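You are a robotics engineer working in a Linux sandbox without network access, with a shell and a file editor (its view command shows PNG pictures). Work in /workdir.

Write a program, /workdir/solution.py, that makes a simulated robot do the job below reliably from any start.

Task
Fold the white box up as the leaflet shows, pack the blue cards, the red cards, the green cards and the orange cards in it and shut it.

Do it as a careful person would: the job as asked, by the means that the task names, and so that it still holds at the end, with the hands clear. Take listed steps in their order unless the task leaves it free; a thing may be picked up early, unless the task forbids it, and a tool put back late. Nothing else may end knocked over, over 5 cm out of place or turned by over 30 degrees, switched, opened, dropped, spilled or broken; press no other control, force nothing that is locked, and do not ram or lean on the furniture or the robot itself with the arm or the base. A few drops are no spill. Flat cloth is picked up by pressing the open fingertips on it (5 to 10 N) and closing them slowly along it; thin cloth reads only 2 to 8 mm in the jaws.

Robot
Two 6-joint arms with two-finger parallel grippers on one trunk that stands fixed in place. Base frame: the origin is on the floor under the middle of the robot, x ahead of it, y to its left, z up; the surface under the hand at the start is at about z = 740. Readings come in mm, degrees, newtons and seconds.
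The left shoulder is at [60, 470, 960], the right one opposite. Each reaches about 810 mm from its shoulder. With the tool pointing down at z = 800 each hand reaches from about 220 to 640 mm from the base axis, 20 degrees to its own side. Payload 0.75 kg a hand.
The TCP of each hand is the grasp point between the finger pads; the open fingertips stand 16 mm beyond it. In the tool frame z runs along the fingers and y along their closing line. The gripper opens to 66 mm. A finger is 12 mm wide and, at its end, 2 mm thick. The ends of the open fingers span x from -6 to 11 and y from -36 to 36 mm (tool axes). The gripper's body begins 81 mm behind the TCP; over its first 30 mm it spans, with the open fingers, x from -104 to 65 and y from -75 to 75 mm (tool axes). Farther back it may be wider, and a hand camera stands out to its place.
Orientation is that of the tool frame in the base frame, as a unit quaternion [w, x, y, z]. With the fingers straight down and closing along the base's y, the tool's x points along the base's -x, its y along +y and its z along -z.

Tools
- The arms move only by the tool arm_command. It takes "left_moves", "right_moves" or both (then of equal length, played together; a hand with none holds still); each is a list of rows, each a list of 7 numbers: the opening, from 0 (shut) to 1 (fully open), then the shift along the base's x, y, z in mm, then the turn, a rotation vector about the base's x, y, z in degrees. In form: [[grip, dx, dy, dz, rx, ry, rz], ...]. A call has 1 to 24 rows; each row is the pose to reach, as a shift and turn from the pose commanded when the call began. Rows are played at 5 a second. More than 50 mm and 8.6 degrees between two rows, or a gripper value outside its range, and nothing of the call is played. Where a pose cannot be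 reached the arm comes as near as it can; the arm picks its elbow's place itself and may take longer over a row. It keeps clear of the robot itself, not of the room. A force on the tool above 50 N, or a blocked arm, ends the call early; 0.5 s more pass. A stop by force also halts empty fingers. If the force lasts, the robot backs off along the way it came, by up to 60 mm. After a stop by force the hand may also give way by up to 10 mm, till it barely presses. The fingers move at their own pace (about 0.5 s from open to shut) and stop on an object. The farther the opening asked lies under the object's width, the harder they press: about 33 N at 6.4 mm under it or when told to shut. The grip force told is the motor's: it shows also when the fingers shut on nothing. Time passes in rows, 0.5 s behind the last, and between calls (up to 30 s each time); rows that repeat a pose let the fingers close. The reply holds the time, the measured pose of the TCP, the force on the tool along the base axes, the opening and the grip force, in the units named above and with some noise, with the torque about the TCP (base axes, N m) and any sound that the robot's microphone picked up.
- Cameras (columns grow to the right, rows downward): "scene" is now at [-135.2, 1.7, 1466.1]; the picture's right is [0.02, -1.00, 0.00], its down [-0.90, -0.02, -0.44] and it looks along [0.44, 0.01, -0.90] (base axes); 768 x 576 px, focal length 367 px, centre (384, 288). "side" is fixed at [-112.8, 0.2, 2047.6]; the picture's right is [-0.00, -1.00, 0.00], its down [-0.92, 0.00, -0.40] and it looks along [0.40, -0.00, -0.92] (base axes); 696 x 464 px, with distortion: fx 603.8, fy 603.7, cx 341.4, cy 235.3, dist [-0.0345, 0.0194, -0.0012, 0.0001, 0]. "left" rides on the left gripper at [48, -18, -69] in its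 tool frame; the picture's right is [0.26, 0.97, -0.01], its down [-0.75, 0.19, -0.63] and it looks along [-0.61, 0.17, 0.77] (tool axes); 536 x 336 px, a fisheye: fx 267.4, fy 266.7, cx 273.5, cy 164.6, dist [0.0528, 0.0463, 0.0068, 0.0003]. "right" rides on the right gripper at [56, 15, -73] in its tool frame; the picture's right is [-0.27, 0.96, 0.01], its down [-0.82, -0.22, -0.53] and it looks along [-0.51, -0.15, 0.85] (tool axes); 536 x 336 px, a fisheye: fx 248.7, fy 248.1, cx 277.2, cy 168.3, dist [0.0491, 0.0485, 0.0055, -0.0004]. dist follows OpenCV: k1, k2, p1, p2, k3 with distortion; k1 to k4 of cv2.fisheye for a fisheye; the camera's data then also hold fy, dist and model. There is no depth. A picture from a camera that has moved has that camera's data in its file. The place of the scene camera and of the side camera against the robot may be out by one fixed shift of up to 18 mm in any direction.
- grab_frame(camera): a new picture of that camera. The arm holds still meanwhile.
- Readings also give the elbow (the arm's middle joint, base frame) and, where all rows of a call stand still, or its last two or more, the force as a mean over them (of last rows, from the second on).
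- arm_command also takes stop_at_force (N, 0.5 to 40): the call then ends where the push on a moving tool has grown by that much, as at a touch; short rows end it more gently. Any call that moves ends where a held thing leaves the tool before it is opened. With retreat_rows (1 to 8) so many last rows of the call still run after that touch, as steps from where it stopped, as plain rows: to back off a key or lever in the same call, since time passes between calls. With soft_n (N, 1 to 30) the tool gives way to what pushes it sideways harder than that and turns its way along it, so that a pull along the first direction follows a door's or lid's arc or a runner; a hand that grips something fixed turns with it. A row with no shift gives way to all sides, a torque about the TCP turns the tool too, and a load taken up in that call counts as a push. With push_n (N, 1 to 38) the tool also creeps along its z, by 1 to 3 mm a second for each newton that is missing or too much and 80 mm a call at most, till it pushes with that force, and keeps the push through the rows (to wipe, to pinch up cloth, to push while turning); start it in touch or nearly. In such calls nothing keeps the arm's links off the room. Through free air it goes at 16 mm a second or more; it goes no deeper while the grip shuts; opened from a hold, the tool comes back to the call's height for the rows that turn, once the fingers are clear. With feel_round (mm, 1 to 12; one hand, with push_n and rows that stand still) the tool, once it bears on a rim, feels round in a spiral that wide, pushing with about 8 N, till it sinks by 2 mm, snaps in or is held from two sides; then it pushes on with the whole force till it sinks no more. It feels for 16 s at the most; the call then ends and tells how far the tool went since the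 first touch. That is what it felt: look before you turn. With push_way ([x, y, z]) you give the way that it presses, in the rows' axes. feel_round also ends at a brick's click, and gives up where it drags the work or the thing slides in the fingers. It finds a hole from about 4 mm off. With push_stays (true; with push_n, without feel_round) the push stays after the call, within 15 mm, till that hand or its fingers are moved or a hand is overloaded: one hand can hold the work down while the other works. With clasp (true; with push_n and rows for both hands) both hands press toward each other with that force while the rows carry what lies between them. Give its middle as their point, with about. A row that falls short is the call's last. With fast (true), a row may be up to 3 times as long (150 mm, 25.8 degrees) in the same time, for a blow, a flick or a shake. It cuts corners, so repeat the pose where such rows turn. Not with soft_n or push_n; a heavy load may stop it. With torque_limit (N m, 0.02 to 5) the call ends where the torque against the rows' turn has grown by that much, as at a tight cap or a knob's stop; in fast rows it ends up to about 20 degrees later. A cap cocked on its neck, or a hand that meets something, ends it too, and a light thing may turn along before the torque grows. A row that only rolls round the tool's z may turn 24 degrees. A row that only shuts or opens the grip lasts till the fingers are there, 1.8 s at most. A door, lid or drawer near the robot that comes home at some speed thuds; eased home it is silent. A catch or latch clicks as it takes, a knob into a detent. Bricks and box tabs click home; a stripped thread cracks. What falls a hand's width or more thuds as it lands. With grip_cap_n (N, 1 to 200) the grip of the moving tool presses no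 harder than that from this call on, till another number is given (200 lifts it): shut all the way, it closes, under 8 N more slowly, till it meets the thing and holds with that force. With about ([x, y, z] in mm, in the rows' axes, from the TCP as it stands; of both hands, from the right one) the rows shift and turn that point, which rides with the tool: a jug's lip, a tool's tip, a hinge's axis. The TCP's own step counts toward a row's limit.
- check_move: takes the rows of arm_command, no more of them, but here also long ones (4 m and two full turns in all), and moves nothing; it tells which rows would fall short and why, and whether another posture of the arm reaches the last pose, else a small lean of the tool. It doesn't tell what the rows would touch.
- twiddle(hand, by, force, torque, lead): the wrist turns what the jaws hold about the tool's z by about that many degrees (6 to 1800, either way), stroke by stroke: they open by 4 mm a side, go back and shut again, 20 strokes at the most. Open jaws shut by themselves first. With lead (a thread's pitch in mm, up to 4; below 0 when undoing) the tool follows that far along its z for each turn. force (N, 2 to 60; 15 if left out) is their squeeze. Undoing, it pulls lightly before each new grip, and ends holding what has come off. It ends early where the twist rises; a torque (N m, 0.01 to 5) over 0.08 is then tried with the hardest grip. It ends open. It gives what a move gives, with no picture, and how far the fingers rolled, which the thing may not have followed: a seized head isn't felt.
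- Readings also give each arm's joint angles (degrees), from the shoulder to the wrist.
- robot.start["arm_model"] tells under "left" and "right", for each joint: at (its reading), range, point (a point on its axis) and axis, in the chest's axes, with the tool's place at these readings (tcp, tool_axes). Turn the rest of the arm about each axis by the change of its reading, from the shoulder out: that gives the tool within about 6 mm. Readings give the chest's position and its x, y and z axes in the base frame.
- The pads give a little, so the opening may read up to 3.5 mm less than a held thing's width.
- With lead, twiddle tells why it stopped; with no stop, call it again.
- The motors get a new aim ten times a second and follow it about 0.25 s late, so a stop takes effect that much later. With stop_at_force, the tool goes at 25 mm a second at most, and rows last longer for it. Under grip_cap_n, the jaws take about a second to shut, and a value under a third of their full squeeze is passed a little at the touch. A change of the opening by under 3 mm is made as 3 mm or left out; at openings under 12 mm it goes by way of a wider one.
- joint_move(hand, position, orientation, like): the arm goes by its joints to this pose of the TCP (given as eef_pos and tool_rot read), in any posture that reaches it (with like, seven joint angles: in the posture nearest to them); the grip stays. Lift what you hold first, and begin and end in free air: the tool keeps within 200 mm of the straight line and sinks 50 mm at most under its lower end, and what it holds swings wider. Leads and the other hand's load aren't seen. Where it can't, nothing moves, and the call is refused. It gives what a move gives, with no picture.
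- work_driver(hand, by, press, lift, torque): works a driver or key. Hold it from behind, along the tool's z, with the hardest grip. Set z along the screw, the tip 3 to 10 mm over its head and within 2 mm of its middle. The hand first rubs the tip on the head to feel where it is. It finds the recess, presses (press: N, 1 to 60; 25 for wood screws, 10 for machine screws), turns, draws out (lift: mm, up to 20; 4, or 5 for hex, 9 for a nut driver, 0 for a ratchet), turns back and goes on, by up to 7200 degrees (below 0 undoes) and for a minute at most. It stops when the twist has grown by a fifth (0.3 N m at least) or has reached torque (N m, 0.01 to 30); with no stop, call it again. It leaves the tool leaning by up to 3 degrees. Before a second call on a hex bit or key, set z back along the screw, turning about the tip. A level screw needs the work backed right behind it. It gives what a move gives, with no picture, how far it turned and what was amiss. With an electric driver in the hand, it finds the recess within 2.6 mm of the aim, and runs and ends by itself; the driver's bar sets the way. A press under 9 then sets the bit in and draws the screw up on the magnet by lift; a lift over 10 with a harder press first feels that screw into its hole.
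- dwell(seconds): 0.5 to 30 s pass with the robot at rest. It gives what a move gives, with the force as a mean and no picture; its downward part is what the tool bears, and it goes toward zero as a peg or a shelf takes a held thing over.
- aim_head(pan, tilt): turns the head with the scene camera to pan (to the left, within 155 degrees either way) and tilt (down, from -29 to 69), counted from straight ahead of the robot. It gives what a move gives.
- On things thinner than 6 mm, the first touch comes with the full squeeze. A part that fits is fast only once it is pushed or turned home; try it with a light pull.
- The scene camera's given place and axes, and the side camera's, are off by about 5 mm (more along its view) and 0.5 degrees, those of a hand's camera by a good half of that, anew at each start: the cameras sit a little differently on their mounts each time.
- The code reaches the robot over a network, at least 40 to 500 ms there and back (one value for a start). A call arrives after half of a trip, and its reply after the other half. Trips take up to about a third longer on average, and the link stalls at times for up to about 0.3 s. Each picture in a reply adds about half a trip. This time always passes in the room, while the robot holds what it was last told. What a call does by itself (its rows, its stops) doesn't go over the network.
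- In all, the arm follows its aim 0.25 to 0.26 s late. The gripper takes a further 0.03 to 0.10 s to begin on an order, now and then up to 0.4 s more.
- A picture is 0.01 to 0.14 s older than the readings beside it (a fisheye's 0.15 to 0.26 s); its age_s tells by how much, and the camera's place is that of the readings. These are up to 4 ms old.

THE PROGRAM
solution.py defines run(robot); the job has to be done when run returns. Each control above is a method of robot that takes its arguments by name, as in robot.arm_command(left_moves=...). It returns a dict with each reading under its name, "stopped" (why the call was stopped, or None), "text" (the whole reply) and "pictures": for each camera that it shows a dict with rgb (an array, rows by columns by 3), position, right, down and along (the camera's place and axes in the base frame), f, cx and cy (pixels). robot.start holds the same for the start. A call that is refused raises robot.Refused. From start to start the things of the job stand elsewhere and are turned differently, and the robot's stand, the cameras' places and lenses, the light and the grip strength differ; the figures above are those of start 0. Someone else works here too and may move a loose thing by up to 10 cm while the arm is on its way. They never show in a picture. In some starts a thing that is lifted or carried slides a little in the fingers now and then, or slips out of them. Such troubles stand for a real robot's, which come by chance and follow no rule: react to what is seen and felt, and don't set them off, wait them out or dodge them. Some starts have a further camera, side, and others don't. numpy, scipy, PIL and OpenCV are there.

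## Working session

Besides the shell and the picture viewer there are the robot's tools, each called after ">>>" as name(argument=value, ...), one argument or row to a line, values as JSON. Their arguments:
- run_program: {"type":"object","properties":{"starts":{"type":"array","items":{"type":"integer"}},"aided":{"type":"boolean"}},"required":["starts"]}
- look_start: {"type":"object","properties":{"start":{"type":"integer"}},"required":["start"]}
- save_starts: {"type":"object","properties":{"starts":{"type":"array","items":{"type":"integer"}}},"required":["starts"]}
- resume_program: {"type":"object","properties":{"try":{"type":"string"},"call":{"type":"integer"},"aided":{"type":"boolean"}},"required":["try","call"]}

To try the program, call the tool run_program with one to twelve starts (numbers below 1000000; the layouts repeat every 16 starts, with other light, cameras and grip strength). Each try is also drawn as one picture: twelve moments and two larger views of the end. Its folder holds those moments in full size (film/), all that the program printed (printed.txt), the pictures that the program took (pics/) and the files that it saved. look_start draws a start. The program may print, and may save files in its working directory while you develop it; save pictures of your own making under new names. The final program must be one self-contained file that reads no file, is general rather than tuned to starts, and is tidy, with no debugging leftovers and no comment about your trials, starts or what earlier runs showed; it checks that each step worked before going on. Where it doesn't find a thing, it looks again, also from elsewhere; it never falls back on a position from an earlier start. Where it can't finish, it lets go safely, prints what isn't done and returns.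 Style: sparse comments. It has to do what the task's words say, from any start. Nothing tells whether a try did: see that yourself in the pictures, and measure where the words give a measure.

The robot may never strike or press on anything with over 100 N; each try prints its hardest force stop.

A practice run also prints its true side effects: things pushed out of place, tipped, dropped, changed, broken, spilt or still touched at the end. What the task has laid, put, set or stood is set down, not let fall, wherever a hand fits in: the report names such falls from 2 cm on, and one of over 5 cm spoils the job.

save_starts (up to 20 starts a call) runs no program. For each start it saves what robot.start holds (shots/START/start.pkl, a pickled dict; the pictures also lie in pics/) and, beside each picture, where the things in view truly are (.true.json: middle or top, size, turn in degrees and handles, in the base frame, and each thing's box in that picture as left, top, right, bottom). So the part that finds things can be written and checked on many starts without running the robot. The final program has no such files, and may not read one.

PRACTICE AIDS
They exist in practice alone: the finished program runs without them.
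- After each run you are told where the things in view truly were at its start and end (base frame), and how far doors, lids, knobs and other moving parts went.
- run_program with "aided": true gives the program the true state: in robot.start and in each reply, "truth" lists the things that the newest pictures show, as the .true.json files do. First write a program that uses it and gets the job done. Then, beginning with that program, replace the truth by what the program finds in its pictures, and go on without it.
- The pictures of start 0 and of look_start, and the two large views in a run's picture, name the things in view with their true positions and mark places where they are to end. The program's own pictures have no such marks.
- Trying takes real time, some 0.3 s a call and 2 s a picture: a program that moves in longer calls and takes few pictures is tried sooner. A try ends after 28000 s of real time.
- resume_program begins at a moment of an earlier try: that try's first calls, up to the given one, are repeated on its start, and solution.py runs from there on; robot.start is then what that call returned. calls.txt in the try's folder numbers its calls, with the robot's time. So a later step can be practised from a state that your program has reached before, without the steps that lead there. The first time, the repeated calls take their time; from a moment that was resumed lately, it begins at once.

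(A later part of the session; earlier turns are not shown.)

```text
packing the green cards: the green cards are nowhere to be seen
packing the green cards: the green cards are nowhere to be seen
packing the green cards: the green cards are nowhere to be seen
EXC

start 93: the program ran to its end; ended at 1172 s after 552 calls; force stops 0; side effects: none; picture: runs/091_start93/film.png
truly, at the start (base frame, mm): white box middle [459.0, -86.0, 737.0], turned -2.0 degrees; blue cards middle [580.0, 426.0, 745.0], turned 0.0 degrees; white box inside top [459.0, -84.0, 739.0], turned -2.0 degrees; red cards middle [684.0, -368.0, 745.0], turned -60.0 degrees; green cards middle [380.0, -359.0, 745.0], turned -142.0 degrees; orange cards middle [468.0, 308.0, 745.0], turned 147.0 degrees; white box left front ear middle [325.0, -189.0, 737.0], turned to -0.0 degrees (shut 90.0, open 0.0); white box front wall middle [456.0, -192.0, 737.0], turned to -0.0 degrees (shut 90.0, open 0.0); white box wall top middle [455.0, -220.0, 737.0], turned to -0.0 degrees (shut 90.0, open 0.0); white box left side middle [328.0, -82.0, 737.0], turned to 0.0 degrees (shut 90.0, open 0.0); white box inner wall middle [455.0, -247.0, 737.0], turned to -0.0 degrees (shut 90.0, open 0.0); white box left lid wing middle [345.0, 128.0, 737.0], turned to 0.0 degrees (shut 90.0, open 0.0); white box left back ear middle [331.0, 24.0, 737.0], turned to 0.0 degrees (shut 90.0, open 0.0); white box lid middle [465.0, 121.0, 737.0], turned to 0.0 degrees (shut 90.0, open 0.0); white box back wall middle [462.0, 20.0, 737.0], turned to -0.0 degrees (shut 90.0, open 0.0); white box lid flap middle [468.0, 218.0, 737.0], turned to 0.0 degrees (shut 90.0, open 0.0)
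truly, at the end (base frame, mm): white box middle [411.0, -34.0, 737.0], turned 0.0 degrees; blue cards middle [369.0, -24.0, 748.0], turned -91.0 degrees; white box inside top [411.0, -32.0, 739.0], turned 0.0 degrees; red cards middle [453.0, -27.0, 748.0], turned 89.0 degrees; green cards middle [451.0, -26.0, 766.0], turned 90.0 degrees; orange cards middle [369.0, -22.0, 766.0], turned -90.0 degrees; white box left front ear middle [333.0, -112.0, 762.0], turned to 89.6 degrees (shut 90.0, open 0.0); white box wall top middle [410.0, -112.0, 786.0], turned to 92.0 degrees (shut 90.0, open 0.0); white box front wall middle [410.0, -116.0, 762.0], turned to 89.4 degrees (shut 90.0, open 0.0); white box inner wall middle [410.0, -108.0, 762.0], turned to 87.1 degrees (shut 90.0, open 0.0); white box lid flap middle [410.0, -104.0, 762.0], turned to 85.8 degrees (shut 90.0, open 0.0); white box left back ear middle [332.0, 45.0, 762.0], turned to 89.4 degrees (shut 90.0, open 0.0); white box right front ear middle [488.0, -113.0, 762.0], turned to 89.6 degrees (shut 90.0, open 0.0); white box left side middle [304.0, -33.0, 762.0], turned to 89.5 degrees (shut 90.0, open 0.0); white box left lid wing middle [308.0, -29.0, 765.0], turned to 89.5 degrees (shut 90.0, open 0.0); white box back wall middle [411.0, 49.0, 762.0], turned to 87.5 degrees (shut 90.0, open 0.0)
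truly, parts that move: white box left front ear turns from 90 (shut) to 0 (open) degrees: -0 at the start, -2 to 172 on the way, 89.6 at the end; white box front wall turns from 90 (shut) to 0 (open) degrees: -0 at the start, -0 to 91.5 on the way, 89.4 at the end; white box wall top turns from 90 (shut) to 0 (open) degrees: -0 at the start, -0 to 158.1 on the way, 92 at the end; white box left side turns from 90 (shut) to 0 (open) degrees: 0 at the start, -0.2 to 135.7 on the way, 89.5 at the end; white box inner wall turns from 90 (shut) to 0 (open) degrees: -0 at the start, -0 to 104.1 on the way, 87.1 at the end; white box left lid wing turns from 90 (shut) to 0 (open) degrees: 0 at the start, 0 to 172 on the way, 89.5 at the end; white box left back ear turns from 90 (shut) to 0 (open) degrees: 0 at the start, -8.4 to 172 on the way, 89.4 at the end; white box lid turns from 90 (shut) to 0 (open) degrees: 0 at the start, -0.5 to 93.9 on the way, 93.9 at the end
DONE

start 70: the program ran to its end; ended at 1075 s after 528 calls; force stops 0; side effects: none; picture: runs/091_start70/film.png
truly, at the start (base frame, mm): white box middle [486.0, -121.0, 745.0], turned 8.0 degrees; blue cards middle [617.0, -347.0, 754.0], turned 105.0 degrees; white box inside top [485.0, -119.0, 747.0], turned 8.0 degrees; red cards middle [426.0, -471.0, 754.0], turned 65.0 degrees; green cards middle [419.0, 417.0, 754.0], turned -64.0 degrees; orange cards middle [379.0, 284.0, 754.0], turned 67.0 degrees; white box left side middle [356.0, -138.0, 745.0], turned to 0.0 degrees (shut 90.0, open 0.0); white box left front ear middle [370.0, -245.0, 745.0], turned to -0.0 degrees (shut 90.0, open 0.0); white box front wall middle [500.0, -226.0, 745.0], turned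 to -0.0 degrees (shut 90.0, open 0.0); white box left back ear middle [342.0, -33.0, 745.0], turned to 0.0 degrees (shut 90.0, open 0.0); white box wall top middle [504.0, -254.0, 745.0], turned to -0.0 degrees (shut 90.0, open 0.0); white box inner wall middle [507.0, -281.0, 745.0], turned to -0.0 degrees (shut 90.0, open 0.0); white box back wall middle [471.0, -15.0, 745.0], turned to -0.0 degrees (shut 90.0, open 0.0); white box left lid wing middle [338.0, 72.0, 745.0], turned to 0.0 degrees (shut 90.0, open 0.0); white box right side middle [616.0, -103.0, 745.0], turned to 0.0 degrees (shut 90.0, open 0.0); white box right front ear middle [630.0, -210.0, 745.0], turned to -0.0 degrees (shut 90.0, open 0.0)
truly, at the end (base frame, mm): white box middle [405.0, -34.0, 745.0], turned -1.0 degrees; blue cards middle [364.0, -33.0, 757.0], turned -91.0 degrees; white box inside top [405.0, -33.0, 747.0], turned -1.0 degrees; red cards middle [441.0, -31.0, 757.0], turned -91.0 degrees; green cards middle [443.0, -25.0, 776.0], turned 89.0 degrees; orange cards middle [363.0, -20.0, 776.0], turned -92.0 degrees; white box left front ear middle [327.0, -112.0, 770.0], turned to 89.6 degrees (shut 90.0, open 0.0); white box wall top middle [404.0, -113.0, 794.0], turned to 90.8 degrees (shut 90.0, open 0.0); white box front wall middle [404.0, -116.0, 770.0], turned to 89.4 degrees (shut 90.0, open 0.0); white box inner wall middle [404.0, -109.0, 770.0], turned to 88.3 degrees (shut 90.0, open 0.0); white box lid flap middle [404.0, -105.0, 771.0], turned to 85.8 degrees (shut 90.0, open 0.0); white box left back ear middle [328.0, 45.0, 770.0], turned to 89.5 degrees (shut 90.0, open 0.0); white box right front ear middle [482.0, -114.0, 770.0], turned to 89.6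 degrees (shut 90.0, open 0.0); white box left side middle [299.0, -33.0, 770.0], turned to 90.3 degrees (shut 90.0, open 0.0); white box left lid wing middle [303.0, -28.0, 774.0], turned to 89.4 degrees (shut 90.0, open 0.0); white box back wall middle [407.0, 48.0, 770.0], turned to 87.5 degrees (shut 90.0, open 0.0)
truly, parts that move: white box left side turns from 90 (shut) to 0 (open) degrees: 0 at the start, -0.8 to 134.9 on the way, 90.3 at the end; white box left front ear turns from 90 (shut) to 0 (open) degrees: -0 at the start, -1.2 to 172 on the way, 89.6 at the end; white box front wall turns from 90 (shut) to 0 (open) degrees: -0 at the start, -0 to 91.5 on the way, 89.4 at the end; white box left back ear turns from 90 (shut) to 0 (open) degrees: 0 at the start, -10.1 to 172 on the way, 89.5 at the end; white box wall top turns from 90 (shut) to 0 (open) degrees: -0 at the start, -0 to 157.4 on the way, 90.8 at the end; white box inner wall turns from 90 (shut) to 0 (open) degrees: -0 at the start, -0 to 110.2 on the way, 88.3 at the end; white box back wall turns from 90 (shut) to 0 (open) degrees: -0 at the start, -1.4 to 90.5 on the way, 87.5 at the end; white box left lid wing turns from 90 (shut) to 0 (open) degrees: 0 at the start, -0.7 to 172 on the way, 89.4 at the end
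DONE

start 102: the program ran to its end; ended at 1091 s after 537 calls; force stops 0; side effects: none; picture: runs/091_start102/film.png
truly, at the start (base frame, mm): white box middle [486.0, -121.0, 745.0], turned 8.0 degrees; blue cards middle [617.0, -347.0, 754.0], turned 105.0 degrees; white box inside top [485.0, -119.0, 747.0], turned 8.0 degrees; red cards middle [426.0, -471.0, 754.0], turned 65.0 degrees; green cards middle [419.0, 417.0, 754.0], turned -64.0 degrees; orange cards middle [379.0, 284.0, 754.0], turned 67.0 degrees; white box left lid wing middle [338.0, 72.0, 745.0], turned to 0.0 degrees (shut 90.0, open 0.0); white box lid flap middle [445.0, 181.0, 745.0], turned to 0.0 degrees (shut 90.0, open 0.0); white box lid middle [458.0, 85.0, 745.0], turned to 0.0 degrees (shut 90.0, open 0.0); white box left back ear middle [342.0, -33.0, 745.0], turned to 0.0 degrees (shut 90.0, open 0.0); white box back wall middle [471.0, -15.0, 745.0], turned to -0.0 degrees (shut 90.0, open 0.0); white box left front ear middle [370.0, -245.0, 745.0], turned to -0.0 degrees (shut 90.0, open 0.0); white box left side middle [356.0, -138.0, 745.0], turned to 0.0 degrees (shut 90.0, open 0.0); white box right lid wing middle [577.0, 104.0, 745.0], turned to 0.0 degrees (shut 90.0, open 0.0); white box front wall middle [500.0, -226.0, 745.0], turned to -0.0 degrees (shut 90.0, open 0.0); white box wall top middle [504.0, -254.0, 745.0], turned to -0.0 degrees (shut 90.0, open 0.0)
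truly, at the end (base frame, mm): white box middle [405.0, -36.0, 745.0], turned -2.0 degrees; blue cards middle [362.0, -29.0, 757.0], turned -92.0 degrees; white box inside top [405.0, -34.0, 747.0], turned -2.0 degrees; red cards middle [443.0, -34.0, 757.0], turned -92.0 degrees; green cards middle [443.0, -29.0, 776.0], turned -92.0 degrees; orange cards middle [361.0, -22.0, 776.0], turned -93.0 degrees; white box left front ear middle [325.0, -111.0, 770.0], turned to 89.6 degrees (shut 90.0, open 0.0); white box wall top middle [402.0, -114.0, 795.0], turned to 88.7 degrees (shut 90.0, open 0.0); white box front wall middle [402.0, -117.0, 770.0], turned to 89.4 degrees (shut 90.0, open 0.0); white box inner wall middle [402.0, -110.0, 771.0], turned to 90.4 degrees (shut 90.0, open 0.0); white box lid flap middle [403.0, -106.0, 771.0], turned to 86.3 degrees (shut 90.0, open 0.0); white box left back ear middle [329.0, 46.0, 770.0], turned to 89.4 degrees (shut 90.0, open 0.0); white box right front ear middle [480.0, -117.0, 770.0], turned to 89.6 degrees (shut 90.0, open 0.0); white box left side middle [299.0, -32.0, 770.0], turned to 89.4 degrees (shut 90.0, open 0.0); white box left lid wing middle [303.0, -28.0, 774.0], turned to 89.5 degrees (shut 90.0, open 0.0); white box back wall middle [408.0, 47.0, 770.0], turned to 87.7 degrees (shut 90.0, open 0.0)
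truly, parts that move: white box left lid wing turns from 90 (shut) to 0 (open) degrees: 0 at the start, 0 to 172 on the way, 89.5 at the end; white box lid flap turns from 90 (shut) to 0 (open) degrees: 0 at the start, 0 to 123.9 on the way, 86.3 at the end; white box lid turns from 90 (shut) to 0 (open) degrees: 0 at the start, -2.2 to 93.5 on the way, 93.5 at the end; white box left back ear turns from 90 (shut) to 0 (open) degrees: 0 at the start, -13.3 to 172 on the way, 89.4 at the end; white box back wall turns from 90 (shut) to 0 (open) degrees: -0 at the start, -0.6 to 90.5 on the way, 87.7 at the end; white box left front ear turns from 90 (shut) to 0 (open) degrees: -0 at the start, -2.6 to 172 on the way, 89.6 at the end; white box left side turns from 90 (shut) to 0 (open) degrees: 0 at the start, -0.1 to 135.8 on the way, 89.4 at the end; white box right lid wing turns from 90 (shut) to 0 (open) degrees: 0 at the start, 0 to 172 on the way, 90.1 at the end
DONE

start 103: the program ran to its end; ended at 1320 s after 632 calls; force stops 0; side effects: none; picture: runs/091_start103/film.png
truly, at the start (base frame, mm): white box middle [490.0, -18.0, 747.0], turned -3.0 degrees; blue cards middle [533.0, 363.0, 755.0], turned 51.0 degrees; white box inside top [490.0, -16.0, 748.0], turned -3.0 degrees; red cards middle [523.0, -344.0, 755.0], turned -115.0 degrees; green cards middle [405.0, 371.0, 755.0], turned -165.0 degrees; orange cards middle [331.0, -349.0, 755.0], turned 101.0 degrees; white box left lid wing middle [380.0, 198.0, 747.0], turned to 0.0 degrees (shut 90.0, open 0.0); white box left back ear middle [364.0, 94.0, 747.0], turned to 0.0 degrees (shut 90.0, open 0.0); white box lid middle [500.0, 189.0, 747.0], turned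 to 0.0 degrees (shut 90.0, open 0.0); white box back wall middle [495.0, 88.0, 747.0], turned to -0.0 degrees (shut 90.0, open 0.0); white box lid flap middle [505.0, 286.0, 747.0], turned to 0.0 degrees (shut 90.0, open 0.0); white box left side middle [359.0, -11.0, 747.0], turned to 0.0 degrees (shut 90.0, open 0.0); white box left front ear middle [354.0, -119.0, 747.0], turned to -0.0 degrees (shut 90.0, open 0.0); white box right lid wing middle [621.0, 186.0, 747.0], turned to 0.0 degrees (shut 90.0, open 0.0); white box inner wall middle [482.0, -179.0, 747.0], turned to -0.0 degrees (shut 90.0, open 0.0); white box wall top middle [483.0, -152.0, 747.0], turned to -0.0 degrees (shut 90.0, open 0.0)
truly, at the end (base frame, mm): white box middle [407.0, -26.0, 747.0], turned 0.0 degrees; blue cards middle [370.0, -22.0, 758.0], turned -90.0 degrees; white box inside top [407.0, -25.0, 748.0], turned 0.0 degrees; red cards middle [446.0, -20.0, 758.0], turned -90.0 degrees; green cards middle [448.0, -16.0, 776.0], turned -91.0 degrees; orange cards middle [367.0, -22.0, 776.0], turned -91.0 degrees; white box left front ear middle [330.0, -104.0, 772.0], turned to 89.6 degrees (shut 90.0, open 0.0); white box wall top middle [407.0, -105.0, 796.0], turned to 86.3 degrees (shut 90.0, open 0.0); white box front wall middle [407.0, -108.0, 772.0], turned to 89.4 degrees (shut 90.0, open 0.0); white box inner wall middle [407.0, -101.0, 772.0], turned to 92.9 degrees (shut 90.0, open 0.0); white box lid flap middle [407.0, -97.0, 771.0], turned to 85.7 degrees (shut 90.0, open 0.0); white box left back ear middle [329.0, 53.0, 772.0], turned to 89.4 degrees (shut 90.0, open 0.0); white box right front ear middle [484.0, -105.0, 772.0], turned to 89.6 degrees (shut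 90.0, open 0.0); white box left side middle [301.0, -26.0, 772.0], turned to 89.5 degrees (shut 90.0, open 0.0); white box back wall middle [408.0, 56.0, 772.0], turned to 87.5 degrees (shut 90.0, open 0.0); white box left lid wing middle [305.0, -21.0, 775.0], turned to 90.0 degrees (shut 90.0, open 0.0)
truly, parts that move: white box left lid wing turns from 90 (shut) to 0 (open) degrees: 0 at the start, 0 to 172 on the way, 90 at the end; white box left back ear turns from 90 (shut) to 0 (open) degrees: 0 at the start, -13.8 to 172 on the way, 89.4 at the end; white box lid turns from 90 (shut) to 0 (open) degrees: 0 at the start, -2.9 to 94.1 on the way, 94.1 at the end; white box back wall turns from 90 (shut) to 0 (open) degrees: -0 at the start, -0.5 to 90.6 on the way, 87.5 at the end; white box lid flap turns from 90 (shut) to 0 (open) degrees: 0 at the start, 0 to 124.7 on the way, 85.7 at the end; white box left side turns from 90 (shut) to 0 (open) degrees: 0 at the start, 0 to 135.3 on the way, 89.5 at the end; white box left front ear turns from 90 (shut) to 0 (open) degrees: -0 at the start, -1.3 to 172 on the way, 89.6 at the end; white box right lid wing turns from 90 (shut) to 0 (open) degrees: 0 at the start, 0 to 172 on the way, 90.4 at the end
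raising the front wall: the red cards slipped out of the fingers
packing the orange cards: the orange cards slipped out of the fingers
DONE

start 104: the program ran to its end; ended at 1186 s after 612 calls; force stops 0; side effects: none; picture: runs/091_start104/film.png
truly, at the start (base frame, mm): white box middle [478.0, -23.0, 750.0], turned 19.0 degrees; blue cards middle [368.0, 361.0, 758.0], turned -49.0 degrees; white box inside top [477.0, -22.0, 752.0], turned 19.0 degrees; red cards middle [499.0, 390.0, 758.0], turned 26.0 degrees; green cards middle [380.0, -296.0, 758.0], turned 159.0 degrees; orange cards middle [551.0, -263.0, 758.0], turned 110.0 degrees; white box lid middle [410.0, 172.0, 750.0], turned to 0.0 degrees (shut 90.0, open 0.0); white box lid flap middle [378.0, 264.0, 750.0], turned to 0.0 degrees (shut 90.0, open 0.0); white box right lid wing middle [523.0, 215.0, 750.0], turned to 0.0 degrees (shut 90.0, open 0.0); white box back wall middle [443.0, 77.0, 750.0], turned to -0.0 degrees (shut 90.0, open 0.0); white box left lid wing middle [295.0, 136.0, 750.0], turned to 0.0 degrees (shut 90.0, open 0.0); white box right back ear middle [567.0, 120.0, 750.0], turned to 0.0 degrees (shut 90.0, open 0.0); white box left back ear middle [319.0, 33.0, 750.0], turned to 0.0 degrees (shut 90.0, open 0.0); white box left side middle [354.0, -67.0, 750.0], turned to 0.0 degrees (shut 90.0, open 0.0); white box left front ear middle [389.0, -168.0, 750.0], turned to -0.0 degrees (shut 90.0, open 0.0); white box right side middle [602.0, 20.0, 750.0], turned to 0.0 degrees (shut 90.0, open 0.0)
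truly, at the end (base frame, mm): white box middle [411.0, -27.0, 750.0], turned -1.0 degrees; blue cards middle [369.0, -20.0, 761.0], turned -92.0 degrees; white box inside top [411.0, -25.0, 752.0], turned -1.0 degrees; green cards middle [451.0, -22.0, 778.0], turned 89.0 degrees; orange cards middle [370.0, -22.0, 778.0], turned -91.0 degrees; white box left front ear middle [332.0, -104.0, 775.0], turned to 89.6 degrees (shut 90.0, open 0.0); white box wall top middle [409.0, -106.0, 799.0], turned to 89.4 degrees (shut 90.0, open 0.0); white box front wall middle [409.0, -109.0, 775.0], turned to 89.5 degrees (shut 90.0, open 0.0); white box inner wall middle [410.0, -102.0, 775.0], turned to 90.8 degrees (shut 90.0, open 0.0); white box lid flap middle [410.0, -98.0, 775.0], turned to 85.6 degrees (shut 90.0, open 0.0); white box left back ear middle [334.0, 52.0, 775.0], turned to 90.7 degrees (shut 90.0, open 0.0); white box right front ear middle [487.0, -107.0, 775.0], turned to 89.6 degrees (shut 90.0, open 0.0); white box back wall middle [413.0, 55.0, 775.0], turned to 88.4 degrees (shut 90.0, open 0.0); white box left side middle [304.0, -25.0, 775.0], turned to 89.4 degrees (shut 90.0, open 0.0); white box left lid wing middle [309.0, -21.0, 778.0], turned to 88.5 degrees (shut 90.0, open 0.0); white box lid middle [411.0, -21.0, 797.0], turned to 93.2 degrees (shut 90.0, open 0.0)
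truly, parts that move: white box lid turns from 90 (shut) to 0 (open) degrees: 0 at the start, -3.9 to 93.2 on the way, 93.2 at the end; white box lid flap turns from 90 (shut) to 0 (open) degrees: 0 at the start, 0 to 126.3 on the way, 85.6 at the end; white box right lid wing turns from 90 (shut) to 0 (open) degrees: 0 at the start, 0 to 172 on the way, 89.5 at the end; white box back wall turns from 90 (shut) to 0 (open) degrees: -0 at the start, -9.4 to 90.6 on the way, 88.4 at the end; white box left lid wing turns from 90 (shut) to 0 (open) degrees: 0 at the start, 0 to 172 on the way, 88.5 at the end; white box right back ear turns from 90 (shut) to 0 (open) degrees: 0 at the start, -9.3 to 172 on the way, 90.6 at the end; white box left back ear turns from 90 (shut) to 0 (open) degrees: 0 at the start, -6.7 to 172 on the way, 90.7 at the end; white box left side turns from 90 (shut) to 0 (open) degrees: 0 at the start, 0 to 136.3 on the way, 89.4 at the end
DONE

start 105: the program ran to its end; ended at 1370 s after 669 calls; force stops 0; side effects: none; picture: runs/091_start105/film.png
truly, at the start (base frame, mm): white box middle [420.0, -64.0, 745.0], turned -14.0 degrees; blue cards middle [456.0, -349.0, 752.0], turned -167.0 degrees; white box inside top [420.0, -62.0, 746.0], turned -14.0 degrees; red cards middle [527.0, 320.0, 752.0], turned -91.0 degrees; green cards middle [413.0, 316.0, 752.0], turned -129.0 degrees; orange cards middle [293.0, -338.0, 752.0], turned -112.0 degrees; white box left back ear middle [319.0, 71.0, 745.0], turned to 0.0 degrees (shut 90.0, open 0.0); white box left lid wing middle [355.0, 170.0, 745.0], turned to 0.0 degrees (shut 90.0, open 0.0); white box back wall middle [446.0, 39.0, 745.0],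 turned to -0.0 degrees (shut 90.0, open 0.0); white box lid middle [471.0, 137.0, 745.0], turned to 0.0 degrees (shut 90.0, open 0.0); white box left side middle [293.0, -31.0, 745.0], turned to 0.0 degrees (shut 90.0, open 0.0); white box left front ear middle [267.0, -136.0, 745.0], turned to -0.0 degrees (shut 90.0, open 0.0); white box front wall middle [394.0, -167.0, 745.0], turned to -0.0 degrees (shut 90.0, open 0.0); white box wall top middle [387.0, -194.0, 745.0], turned to -0.0 degrees (shut 90.0, open 0.0); white box inner wall middle [380.0, -220.0, 745.0], turned to -0.0 degrees (shut 90.0, open 0.0); white box lid flap middle [495.0, 231.0, 745.0], turned to 0.0 degrees (shut 90.0, open 0.0)
truly, at the end (base frame, mm): white box middle [399.0, -26.0, 745.0], turned -1.0 degrees; blue cards middle [358.0, -20.0, 755.0], turned 89.0 degrees; white box inside top [399.0, -24.0, 746.0], turned -1.0 degrees; red cards middle [439.0, -21.0, 755.0], turned 89.0 degrees; green cards middle [440.0, -15.0, 772.0], turned -91.0 degrees; orange cards middle [356.0, -19.0, 772.0], turned 89.0 degrees; white box left front ear middle [321.0, -103.0, 770.0], turned to 89.6 degrees (shut 90.0, open 0.0); white box wall top middle [398.0, -104.0, 794.0], turned to 87.6 degrees (shut 90.0, open 0.0); white box front wall middle [398.0, -108.0, 770.0], turned to 89.4 degrees (shut 90.0, open 0.0); white box inner wall middle [399.0, -100.0, 770.0], turned to 91.6 degrees (shut 90.0, open 0.0); white box lid flap middle [399.0, -96.0, 771.0], turned to 86.1 degrees (shut 90.0, open 0.0); white box left back ear middle [321.0, 54.0, 770.0], turned to 89.6 degrees (shut 90.0, open 0.0); white box right front ear middle [476.0, -105.0, 770.0], turned to 89.6 degrees (shut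 90.0, open 0.0); white box back wall middle [400.0, 57.0, 770.0], turned to 87.5 degrees (shut 90.0, open 0.0); white box left side middle [293.0, -24.0, 770.0], turned to 89.4 degrees (shut 90.0, open 0.0); white box left lid wing middle [297.0, -20.0, 773.0], turned to 89.6 degrees (shut 90.0, open 0.0)
truly, parts that move: white box left back ear turns from 90 (shut) to 0 (open) degrees: 0 at the start, -12.2 to 172 on the way, 89.6 at the end; white box left lid wing turns from 90 (shut) to 0 (open) degrees: 0 at the start, 0 to 172 on the way, 89.6 at the end; white box back wall turns from 90 (shut) to 0 (open) degrees: -0 at the start, -8.6 to 90.5 on the way, 87.5 at the end; white box lid turns from 90 (shut) to 0 (open) degrees: 0 at the start, -3.3 to 93.7 on the way, 93.7 at the end; white box left side turns from 90 (shut) to 0 (open) degrees: 0 at the start, 0 to 135.5 on the way, 89.4 at the end; white box left front ear turns from 90 (shut) to 0 (open) degrees: -0 at the start, -1.6 to 172 on the way, 89.6 at the end; white box front wall turns from 90 (shut) to 0 (open) degrees: -0 at the start, -0.1 to 91.5 on the way, 89.4 at the end; white box wall top turns from 90 (shut) to 0 (open) degrees: -0 at the start, -0.1 to 158.1 on the way, 87.6 at the end
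laying the box ready: the box did not slide
raising the front wall: the orange cards were moved
DONE
```

```bash
cd /workdir; cp -r src src_091; R=091 W=150 ./lg 'TROUBLE|AGAIN|Trace'; grep -n "" runs/091_start101/log.txt | tail -60 | cut -c1-210; tail -45 runs/091_start101/calls.txt | cut -c1-200
```

```text
## runs/091_start101 19:13
325 AGAIN locking the inner wall
452 TROUBLE folding the flap the near side slipped off the fingers | 
461 AGAIN folding the flap
537 TROUBLE packing the red cards the red cards are not between the fingers | 
541 AGAIN packing the red cards
581 TROUBLE packing the green cards the green cards slipped out of the fingers | 
585 AGAIN packing the green cards
592 TROUBLE packing the green cards the green cards are nowhere to be seen | 
596 AGAIN packing the green cards
603 TROUBLE packing the green cards the green cards are nowhere to be seen | 
607 AGAIN packing the green cards
614 TROUBLE packing the green cards the green cards are nowhere to be seen | 
618 AGAIN packing the green cards
625 TROUBLE packing the green cards the green cards are nowhere to be seen | 
629 AGAIN packing the green cards
629 Traceback (most recent call last):  line 1964, in run main(job, RESUME and RESUME[0])  line 2004, in main job.insist(*s, tries=TRIES)  line 1408, 
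## runs/091_start102 19:13
## runs/091_start103 19:13
261 TROUBLE raising the front wall the red cards slipped out of the fingers | 
270 AGAIN raising the front wall
549 TROUBLE packing the orange cards the orange cards slipped out of the fingers | 
553 AGAIN packing the orange cards
## runs/091_start104 19:13
## runs/091_start105 19:13
113 TROUBLE laying the box ready the box did not slide | 
115 AGAIN laying the box ready
296 TROUBLE raising the front wall the orange cards were moved | 
305 AGAIN raising the front wall
## runs/091_start70 19:13
## runs/091_start88 19:13
## runs/091_start90 19:13
## runs/091_start93 19:13
## runs/091_start94 19:13
## runs/091_start96 19:13
## runs/091_start98 19:13
111:427 levered far wing err -0.6 0.9 y-0.7 inner-36 nbe+9| (420 -124 732 0 0) lid=0 Rwing=8
112:433 folded (60 217 12) d(-1 0 5) F(-5 5 14) g23.4 | Rwing=172
113:441 look [81, 85, 68] err 0.1 0.8 y-0.5 inner-36 nbe+9| Rwing=91
114:441 == CKPT farwing t=903 | 
115:447 handle (-111 20 34) d(-2 0 0) F(-6 -5 6) g2.1 | (417 -125 732 -1 0) 
116:448   !! stopped in row 15 (right hand): the held thing left the tool; the commanded pose is now th []
117:452 tipped (-107 94 190) d(1 -1 1) F(-4 -10 -2) g0.0 | 
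118:452 TROUBLE folding the flap the near side slipped off the fingers | 
119:461 look [82, 84, 65] err 0.2 0.3 y-0.1 inner-36 nbe+9| 
120:461 AGAIN folding the flap
121:467 handle (-110 19 35) d(-1 -1 1) F(-5 -8 6) g2.1 | 
122:469 tipped (-110 90 188) d(-1 -5 0) F(-7 -14 -1) g2.0 | (417 -71 899 -1 28) lid=-4 flap=40
123:476 levered flap err -0.2 0.1 y-0.0 inner-36 nbe+9| (417 -125 732 -1 0) lid=-0 flap=8
124:482 folded (4 250 34) d(4 -5 6) F(-2 5 7) g28.1 | flap=124
125:490 look [83, 86, 67] err 0.5 0.8 y-0.6 inner-36 nbe+9| flap=62
126:490 == CKPT flap t=1014 | 
127:492 packs o(-2 3 -1 0) s2.2 r(-4 3 -1 0) s2.1 b(2 -1 -1 0) s2.4 g(4 -1 -4 0) s1.8
128:506 look [84, 85, 56] err 0.6 0.0 y-0.4 inner-36 nbe+9| (404 -29 732 0 0) inner=92 top=87
129:508 packs o(-4 3 -1 0) s2.1 r(-4 3 -1 0) s2.1 g(3 0 1 0) s1.8 b(2 -1 -1 0) s2.3
130:508 grasp blue 0.0 89.5 20
131:510 inspect 278 b(-1 -3 0 -1) s1.7
132:515 down (-80 377 8) d(1 0 0) F(-4 1 2) g65.9 | 
133:522 set (-40 3 11) d(0 0 1) F(-1 1 6) g54.5 | 
134:526 colour -144 12
135:526 lies b(2 -2 1 1) s0.0
136:526 == CKPT blue t=1077 | 
137:528 packs o(-4 3 -1 0) s2.1 g(3 -1 1 0) s1.8 r(-4 3 -1 0) s2.1
138:528 grasp red 0.0 89.5 -15
139:530 inspect 194 r(-1 1 -1 0) s1.3
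140:536 down (154 -335 6) d(0 -1 1) F(-5 -1 3) g65.7 | 
141:537 TROUBLE packing the red cards the red cards are not between the fingers | 
142:541 AGAIN packing the red cards
143:543 packs o(-4 3 -1 0) s2.1 r(-4 1 -1 0) s2.0 g(3 -1 1 0) s1.8
144:543 grasp red 0.0 89.6 -20
145:545 inspect 181 r(0 0 0 1) s1.2
146:550 down (219 -329 7) d(2 -1 1) F(-6 -1 2) g65.9 | 
147:557 set (39 8 9) d(-1 -1 -1) F(0 3 5) g54.5 | 
148:561 colour -4 15
149:561 lies r(2 5 0 1) s0.0
150:561 == CKPT red t=1130 | 
151:563 packs o(-4 3 -1 0) s2.1 g(3 -1 1 0) s1.8
152:563 grasp green 70.0 89.6 25
153:565 inspect 284 g(0 -3 -1 -1) s1.9
154:571 down (52 389 10) d(2 -1 2) F(-5 -1 3) g65.5 | 
155:574   !! stopped in row 20 (left hand): the held thing left the tool; the commanded pose is now the []
156:581 TROUBLE packing the green cards the green cards slipped out of the fingers | 
157:585 AGAIN packing the green cards
158:592 packs o(-4 3 -1 0) s2.1 green
159:592 TROUBLE packing the green cards the green cards are nowhere to be seen | 
160:596 AGAIN packing the green cards
161:603 packs o(-4 3 -1 0) s2.1 green
162:603 TROUBLE packing the green cards the green cards are nowhere to be seen | 
163:607 AGAIN packing the green cards
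164:614 packs o(-4 3 -1 0) s2.1 green
165:614 TROUBLE packing the green cards the green cards are nowhere to be seen | 
166:618 AGAIN packing the green cards
167:625 packs o(-4 3 -1 0) s2.1 green
168:625 TROUBLE packing the green cards the green cards are nowhere to be seen | 
169:629 AGAIN packing the green cards
170:629 Traceback (most recent call last):  line 1964, in run main(job, RESUME and RESUME[0])  line 2004, in main job.insist(*s, tries=TRIES)  line 1408, in insist raise Unfinished(what) <run_path>.Unfinished: 
585 1164.2 s grab_frame
586 1165.1 s arm_command
587 1165.2 s grab_frame
588 1167.9 s aim_head
589 1168.0 s grab_frame
590 1171.1 s aim_head
591 1171.2 s grab_frame
592 1174.0 s aim_head
593 1175.3 s arm_command
594 1176.3 s arm_command
595 1177.0 s arm_command
596 1177.1 s grab_frame
597 1178.0 s arm_command
598 1178.1 s grab_frame
599 1180.9 s aim_head
600 1180.9 s grab_frame
601 1184.0 s aim_head
602 1184.1 s grab_frame
603 1186.9 s aim_head
604 1188.3 s arm_command
605 1189.2 s arm_command
606 1190.0 s arm_command
607 1190.0 s grab_frame
608 1191.0 s arm_command
609 1191.1 s grab_frame
610 1193.8 s aim_head
611 1193.9 s grab_frame
612 1197.0 s aim_head
613 1197.0 s grab_frame
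614 1199.8 s aim_head
615 1201.2 s arm_command
616 1202.1 s arm_command
617 1202.9 s arm_command
618 1203.0 s grab_frame
619 1203.9 s arm_command
620 1204.0 s grab_frame
621 1206.7 s aim_head
622 1206.7 s grab_frame
623 1209.6 s aim_head
624 1209.7 s grab_frame
625 1212.5 s aim_head
626 1213.9 s arm_command
627 1214.9 s arm_command
628 1215.6 s arm_command
629 1215.7 s grab_frame
```

View /workdir/runs/091_start101/film.png

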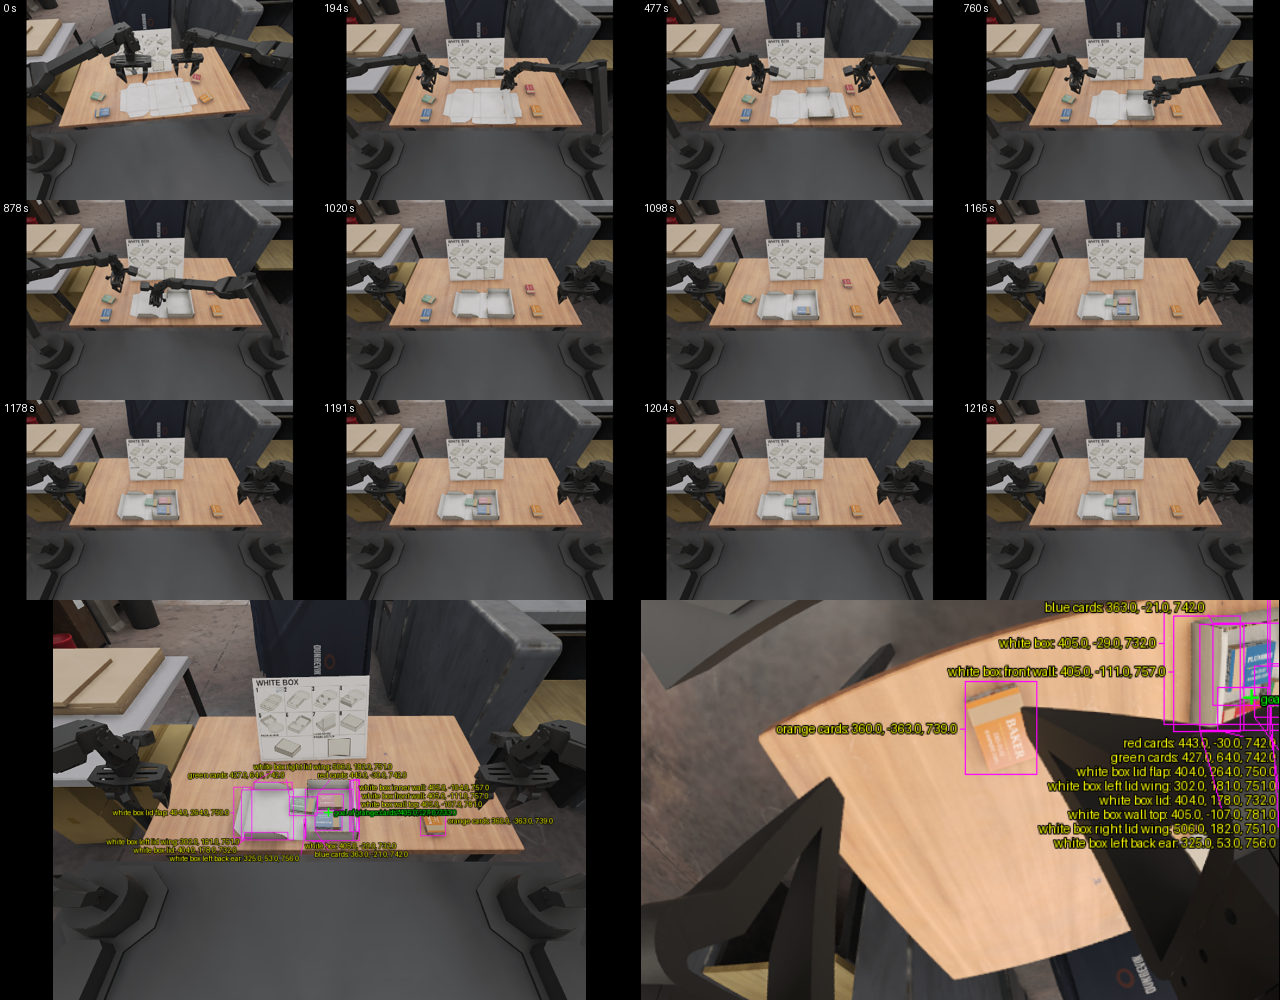

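```bash
cd /workdir && cat tr | head -40; cat dev/t7.py | head -40; ./tr 091_start101 red 570 582 | cut -c1-260; grep -h "held thing left" runs/0[6-9]*/log.txt | wc -l; grep "held thing left" runs/0[6-9]*/log.txt | cut -c1-80
```

```text
#!/usr/bin/env python3
# ./tr RUN_start ckpt a b : both tips in that checkpoint's box frame for calls a..b
import sys; sys.path.insert(0,'/workdir/dev')
from t7 import *
d=sorted(glob.glob(f'runs/{sys.argv[1]}'))[0]
L,K=pickle.load(open(d+'/log.pkl','rb'))
n,st=pickle.load(open(d+f'/ck_{sys.argv[2]}.pkl','rb')); job=lib._unpack(st,{'spy':None})
Bi=inv(job.box.pose)
for n,name,kw,r in L:
    if int(sys.argv[3])<=n<=int(sys.argv[4]) and name!='grab_frame':
        s=''
        for a in (job.front_arm,job.lid_arm):
            a.read(r); s+=' %s%s g%.0f F%s'%(a.hand[0].upper() if a.hand+'_moves' in kw else a.hand[0],lib._I(apply(Bi@a.pose,TIP)),a.gap,lib._I(Bi[:3,:3]@r[a.hand+'_ft_force']))
        lib._S['truth'].update({x['name']:x for x in r.get('truth',[])})
        print(n,s,lib.TRUTH())
import sys,glob; sys.path.insert(0,'dev')
import lib
from lib import *
from PIL import Image
def load(r):
    L,K=pickle.load(open(sorted(glob.glob(f"runs/{r}*"))[0]+'/log.pkl','rb')); R={n:x for n,_,_,x in L}
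    P={n:list(x['pictures'].values())[0] for n,x in R.items() if x['pictures']}
    return R,[(n,tag,lib._unpack(k,{'pics':P})) for n,tag,k in K]
def draw(v,box,z,crop=None):
    panel,_,px,nr=outline_in(v,box); o=np.zeros(2,int); im=np.uint8(v.rgb)
    if crop: o=np.int32(v.pixels(apply(box.pose,[0,90,20])))-np.array(crop)//2; im=im[o[1]:o[1]+crop[1],o[0]:o[0]+crop[0]]
    im=cv2.resize(im,None,fx=z,fy=z,interpolation=cv2.INTER_CUBIC); f,sh=find_edges(v,px,nr,3)
    for p,ok,q in zip(px,f,px+nr*sh[:,None]):
        cv2.circle(im,tuple(np.int32((p-o+.5)*z).tolist()),1,(0,0,255),-1)
        if ok: cv2.circle(im,tuple(np.int32((q-o+.5)*z).tolist()),1,(255,0,0),-1)
    return im
if __name__=='__main__':
    R,K=load('032'); K={n:k for n,_,k in K}
    Image.fromarray(draw(K[303]['view'],K[305]['box'],7,(200,130))).save('pics/a.png')
570  r(-146 -376 229) g66 F(4 1 2) L(51 390 30) g66 F(0 1 -4) | (404 -29 732 0 0) front=89 Lbe=82 Lfe=90 Lwing=90 flap=62 Rbe=90 Rwing=90 top=87
571  r(-146 -376 229) g66 F(4 1 2) L(52 389 10) g66 F(-5 -1 3) | 
572  r(-146 -376 229) g66 F(4 2 1) L(52 389 10) g54 F(-5 0 3) | 
573  r(-146 -376 229) g66 F(5 1 2) L(51 390 74) g54 F(1 0 -4) | 
574  r(-147 -375 229) g66 F(-1 1 -1) L(39 40 76) g0 F(-2 0 0) | inner=92 Lside=91 Rfe=90 Rside=89
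575  r(-147 -377 229) g66 F(0 0 0) l(39 40 76) g0 F(-5 5 0) | 
576  r(-147 -377 230) g66 F(3 2 1) l(39 39 76) g0 F(-5 5 0) | 
577  R(-147 -376 227) g66 F(0 -1 1) L(40 21 76) g0 F(-6 7 1) | 
578  r(-147 -376 226) g66 F(1 -1 2) L(40 1 77) g0 F(-7 7 2) | 
579  r(-147 -376 226) g66 F(1 -1 3) L(41 2 74) g0 F(-2 2 1) | 
580  r(-147 -376 226) g66 F(1 0 3) L(39 4 70) g0 F(-1 1 2) | 
581  r(-147 -376 226) g66 F(1 -1 2) L(39 3 72) g0 F(-6 6 0) | 
582  R(-147 -376 226) g66 F(0 -1 2) L(39 3 72) g0 F(-6 6 1) | 
71
runs/060_start2/log.txt:230   !! stopped in row 8 (right hand): the held thing l
runs/064_start20/log.txt:266   !! stopped in row 8 (left hand): the held thing l
runs/064_start31/log.txt:278   !! stopped in row 8 (right hand): the held thing 
runs/064_start31/log.txt:281   !! stopped in row 4 (right hand): the held thing 
runs/064_start32/log.txt:289   !! stopped in row 8 (right hand): the held thing 
runs/067_start12/log.txt:307   !! stopped in row 8 (right hand): the held thing 
runs/067_start21/log.txt:280   !! stopped in row 8 (right hand): the held thing 
runs/067_start21/log.txt:442   !! stopped in row 6 (left hand): the held thing l
runs/067_start23/log.txt:567   !! stopped in row 6 (left hand): the held thing l
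runs/067_start24/log.txt:418   !! stopped in row 8 (right hand): the held thing 
runs/069_start35/log.txt:506   !! stopped in row 5 (left hand): the held thing l
runs/069_start36/log.txt:418   !! stopped in row 6 (left hand): the held thing l
runs/069_start37/log.txt:75   !! stopped in row 3 (left hand): the held thing le
runs/069_start37/log.txt:292   !! stopped in row 8 (right hand): the held thing 
runs/069_start37/log.txt:293   !! stopped (right hand): the held thing left the 
runs/069_start40/log.txt:62   !! stopped in row 3 (right hand): the held thing l
runs/069_start40/log.txt:319   !! stopped in row 8 (right hand): the held thing 
runs/069_start40/log.txt:322   !! stopped in row 4 (right hand): the held thing 
runs/069_start47/log.txt:262   !! stopped in row 8 (right hand): the held thing 
runs/071_start44/log.txt:305   !! stopped in row 2 (right hand): the held thing 
runs/071_start48/log.txt:286   !! stopped in row 8 (right hand): the held thing 
runs/071_start51/log.txt:270   !! stopped in row 8 (right hand): the held thing 
runs/071_start51/log.txt:273   !! stopped in row 4 (right hand): the held thing 
runs/071_start53/log.txt:281   !! stopped in row 8 (right hand): the held thing 
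runs/081_start12/log.txt:291   !! stopped in row 8 (right hand): the held thing 
runs/081_start2/log.txt:322   !! stopped in row 8 (right hand): the held thing l
runs/081_start4/log.txt:295   !! stopped in row 8 (left hand): the held thing le
runs/081_start51/log.txt:250   !! stopped in row 8 (right hand): the held thing 
runs/082_start1/log.txt:258   !! stopped in row 8 (right hand): the held thing l
runs/082_start12/log.txt:298   !! stopped in row 8 (right hand): the held thing 
runs/082_start14/log.txt:314   !! stopped in row 8 (right hand): the held thing 
runs/082_start20/log.txt:273   !! stopped in row 8 (left hand): the held thing l
runs/084_start54/log.txt:264   !! stopped in row 8 (right hand): the held thing 
runs/084_start54/log.txt:265   !! stopped (right hand): the held thing left the 
runs/084_start68/log.txt:266   !! stopped in row 8 (left hand): the held thing l
runs/084_start70/log.txt:264   !! stopped in row 8 (right hand): the held thing 
runs/084_start72/log.txt:339   !! stopped in row 8 (right hand): the held thing 
runs/084_start74/log.txt:263   !! stopped in row 8 (right hand): the held thing 
runs/084_start75/log.txt:304   !! stopped in row 8 (right hand): the held thing 
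runs/084_start75/log.txt:307   !! stopped in row 1 (right hand): the held thing 
runs/084_start77/log.txt:262   !! stopped in row 8 (right hand): the held thing 
runs/086_start76/log.txt:311   !! stopped in row 8 (right hand): the held thing 
runs/086_start78/log.txt:317   !! stopped in row 23 (right hand): the held thing
runs/086_start80/log.txt:297   !! stopped in row 8 (right hand): the held thing 
runs/086_start84/log.txt:300   !! stopped in row 8 (left hand): the held thing l
runs/090_start100/log.txt:273   !! stopped in row 8 (left hand): the held thing 
runs/090_start101/log.txt:77   !! stopped in row 14 (left hand): the held thing 
runs/090_start101/log.txt:496   !! stopped in row 20 (right hand): the held thin
runs/090_start101/log.txt:516   !! stopped in row 11 (right hand): the held thin
runs/090_start90/log.txt:272   !! stopped in row 8 (right hand): the held thing 
runs/090_start92/log.txt:296   !! stopped in row 8 (right hand): the held thing 
runs/090_start93/log.txt:269   !! stopped in row 8 (right hand): the held thing 
runs/090_start94/log.txt:396   !! stopped in row 8 (right hand): the held thing 
runs/090_start96/log.txt:279   !! stopped in row 8 (right hand): the held thing 
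runs/090_start96/log.txt:517   !! stopped in row 6 (left hand): the held thing l
runs/090_start97/log.txt:316   !! stopped in row 8 (right hand): the held thing 
runs/090_start98/log.txt:255   !! stopped in row 8 (right hand): the held thing 
runs/091_start101/log.txt:335   !! stopped in row 3 (right hand): the held thing
runs/091_start101/log.txt:448   !! stopped in row 15 (right hand): the held thin
runs/091_start101/log.txt:574   !! stopped in row 20 (left hand): the held thing
runs/091_start102/log.txt:272   !! stopped in row 8 (right hand): the held thing
runs/091_start103/log.txt:256   !! stopped in row 1 (right hand): the held thing
runs/091_start103/log.txt:347   !! stopped in row 8 (right hand): the held thing
runs/091_start103/log.txt:350   !! stopped in row 4 (right hand): the held thing
runs/091_start103/log.txt:545   !! stopped in row 5 (right hand): the held thing
runs/091_start105/log.txt:380   !! stopped in row 2 (right hand): the held thing
runs/091_start105/log.txt:386   !! stopped in row 8 (right hand): the held thing
runs/091_start88/log.txt:339   !! stopped in row 8 (right hand): the held thing 
runs/091_start88/log.txt:340   !! stopped (right hand): the held thing left the 
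runs/091_start93/log.txt:271   !! stopped in row 8 (right hand): the held thing 
runs/091_start96/log.txt:319   !! stopped in row 8 (right hand): the held thing 
```

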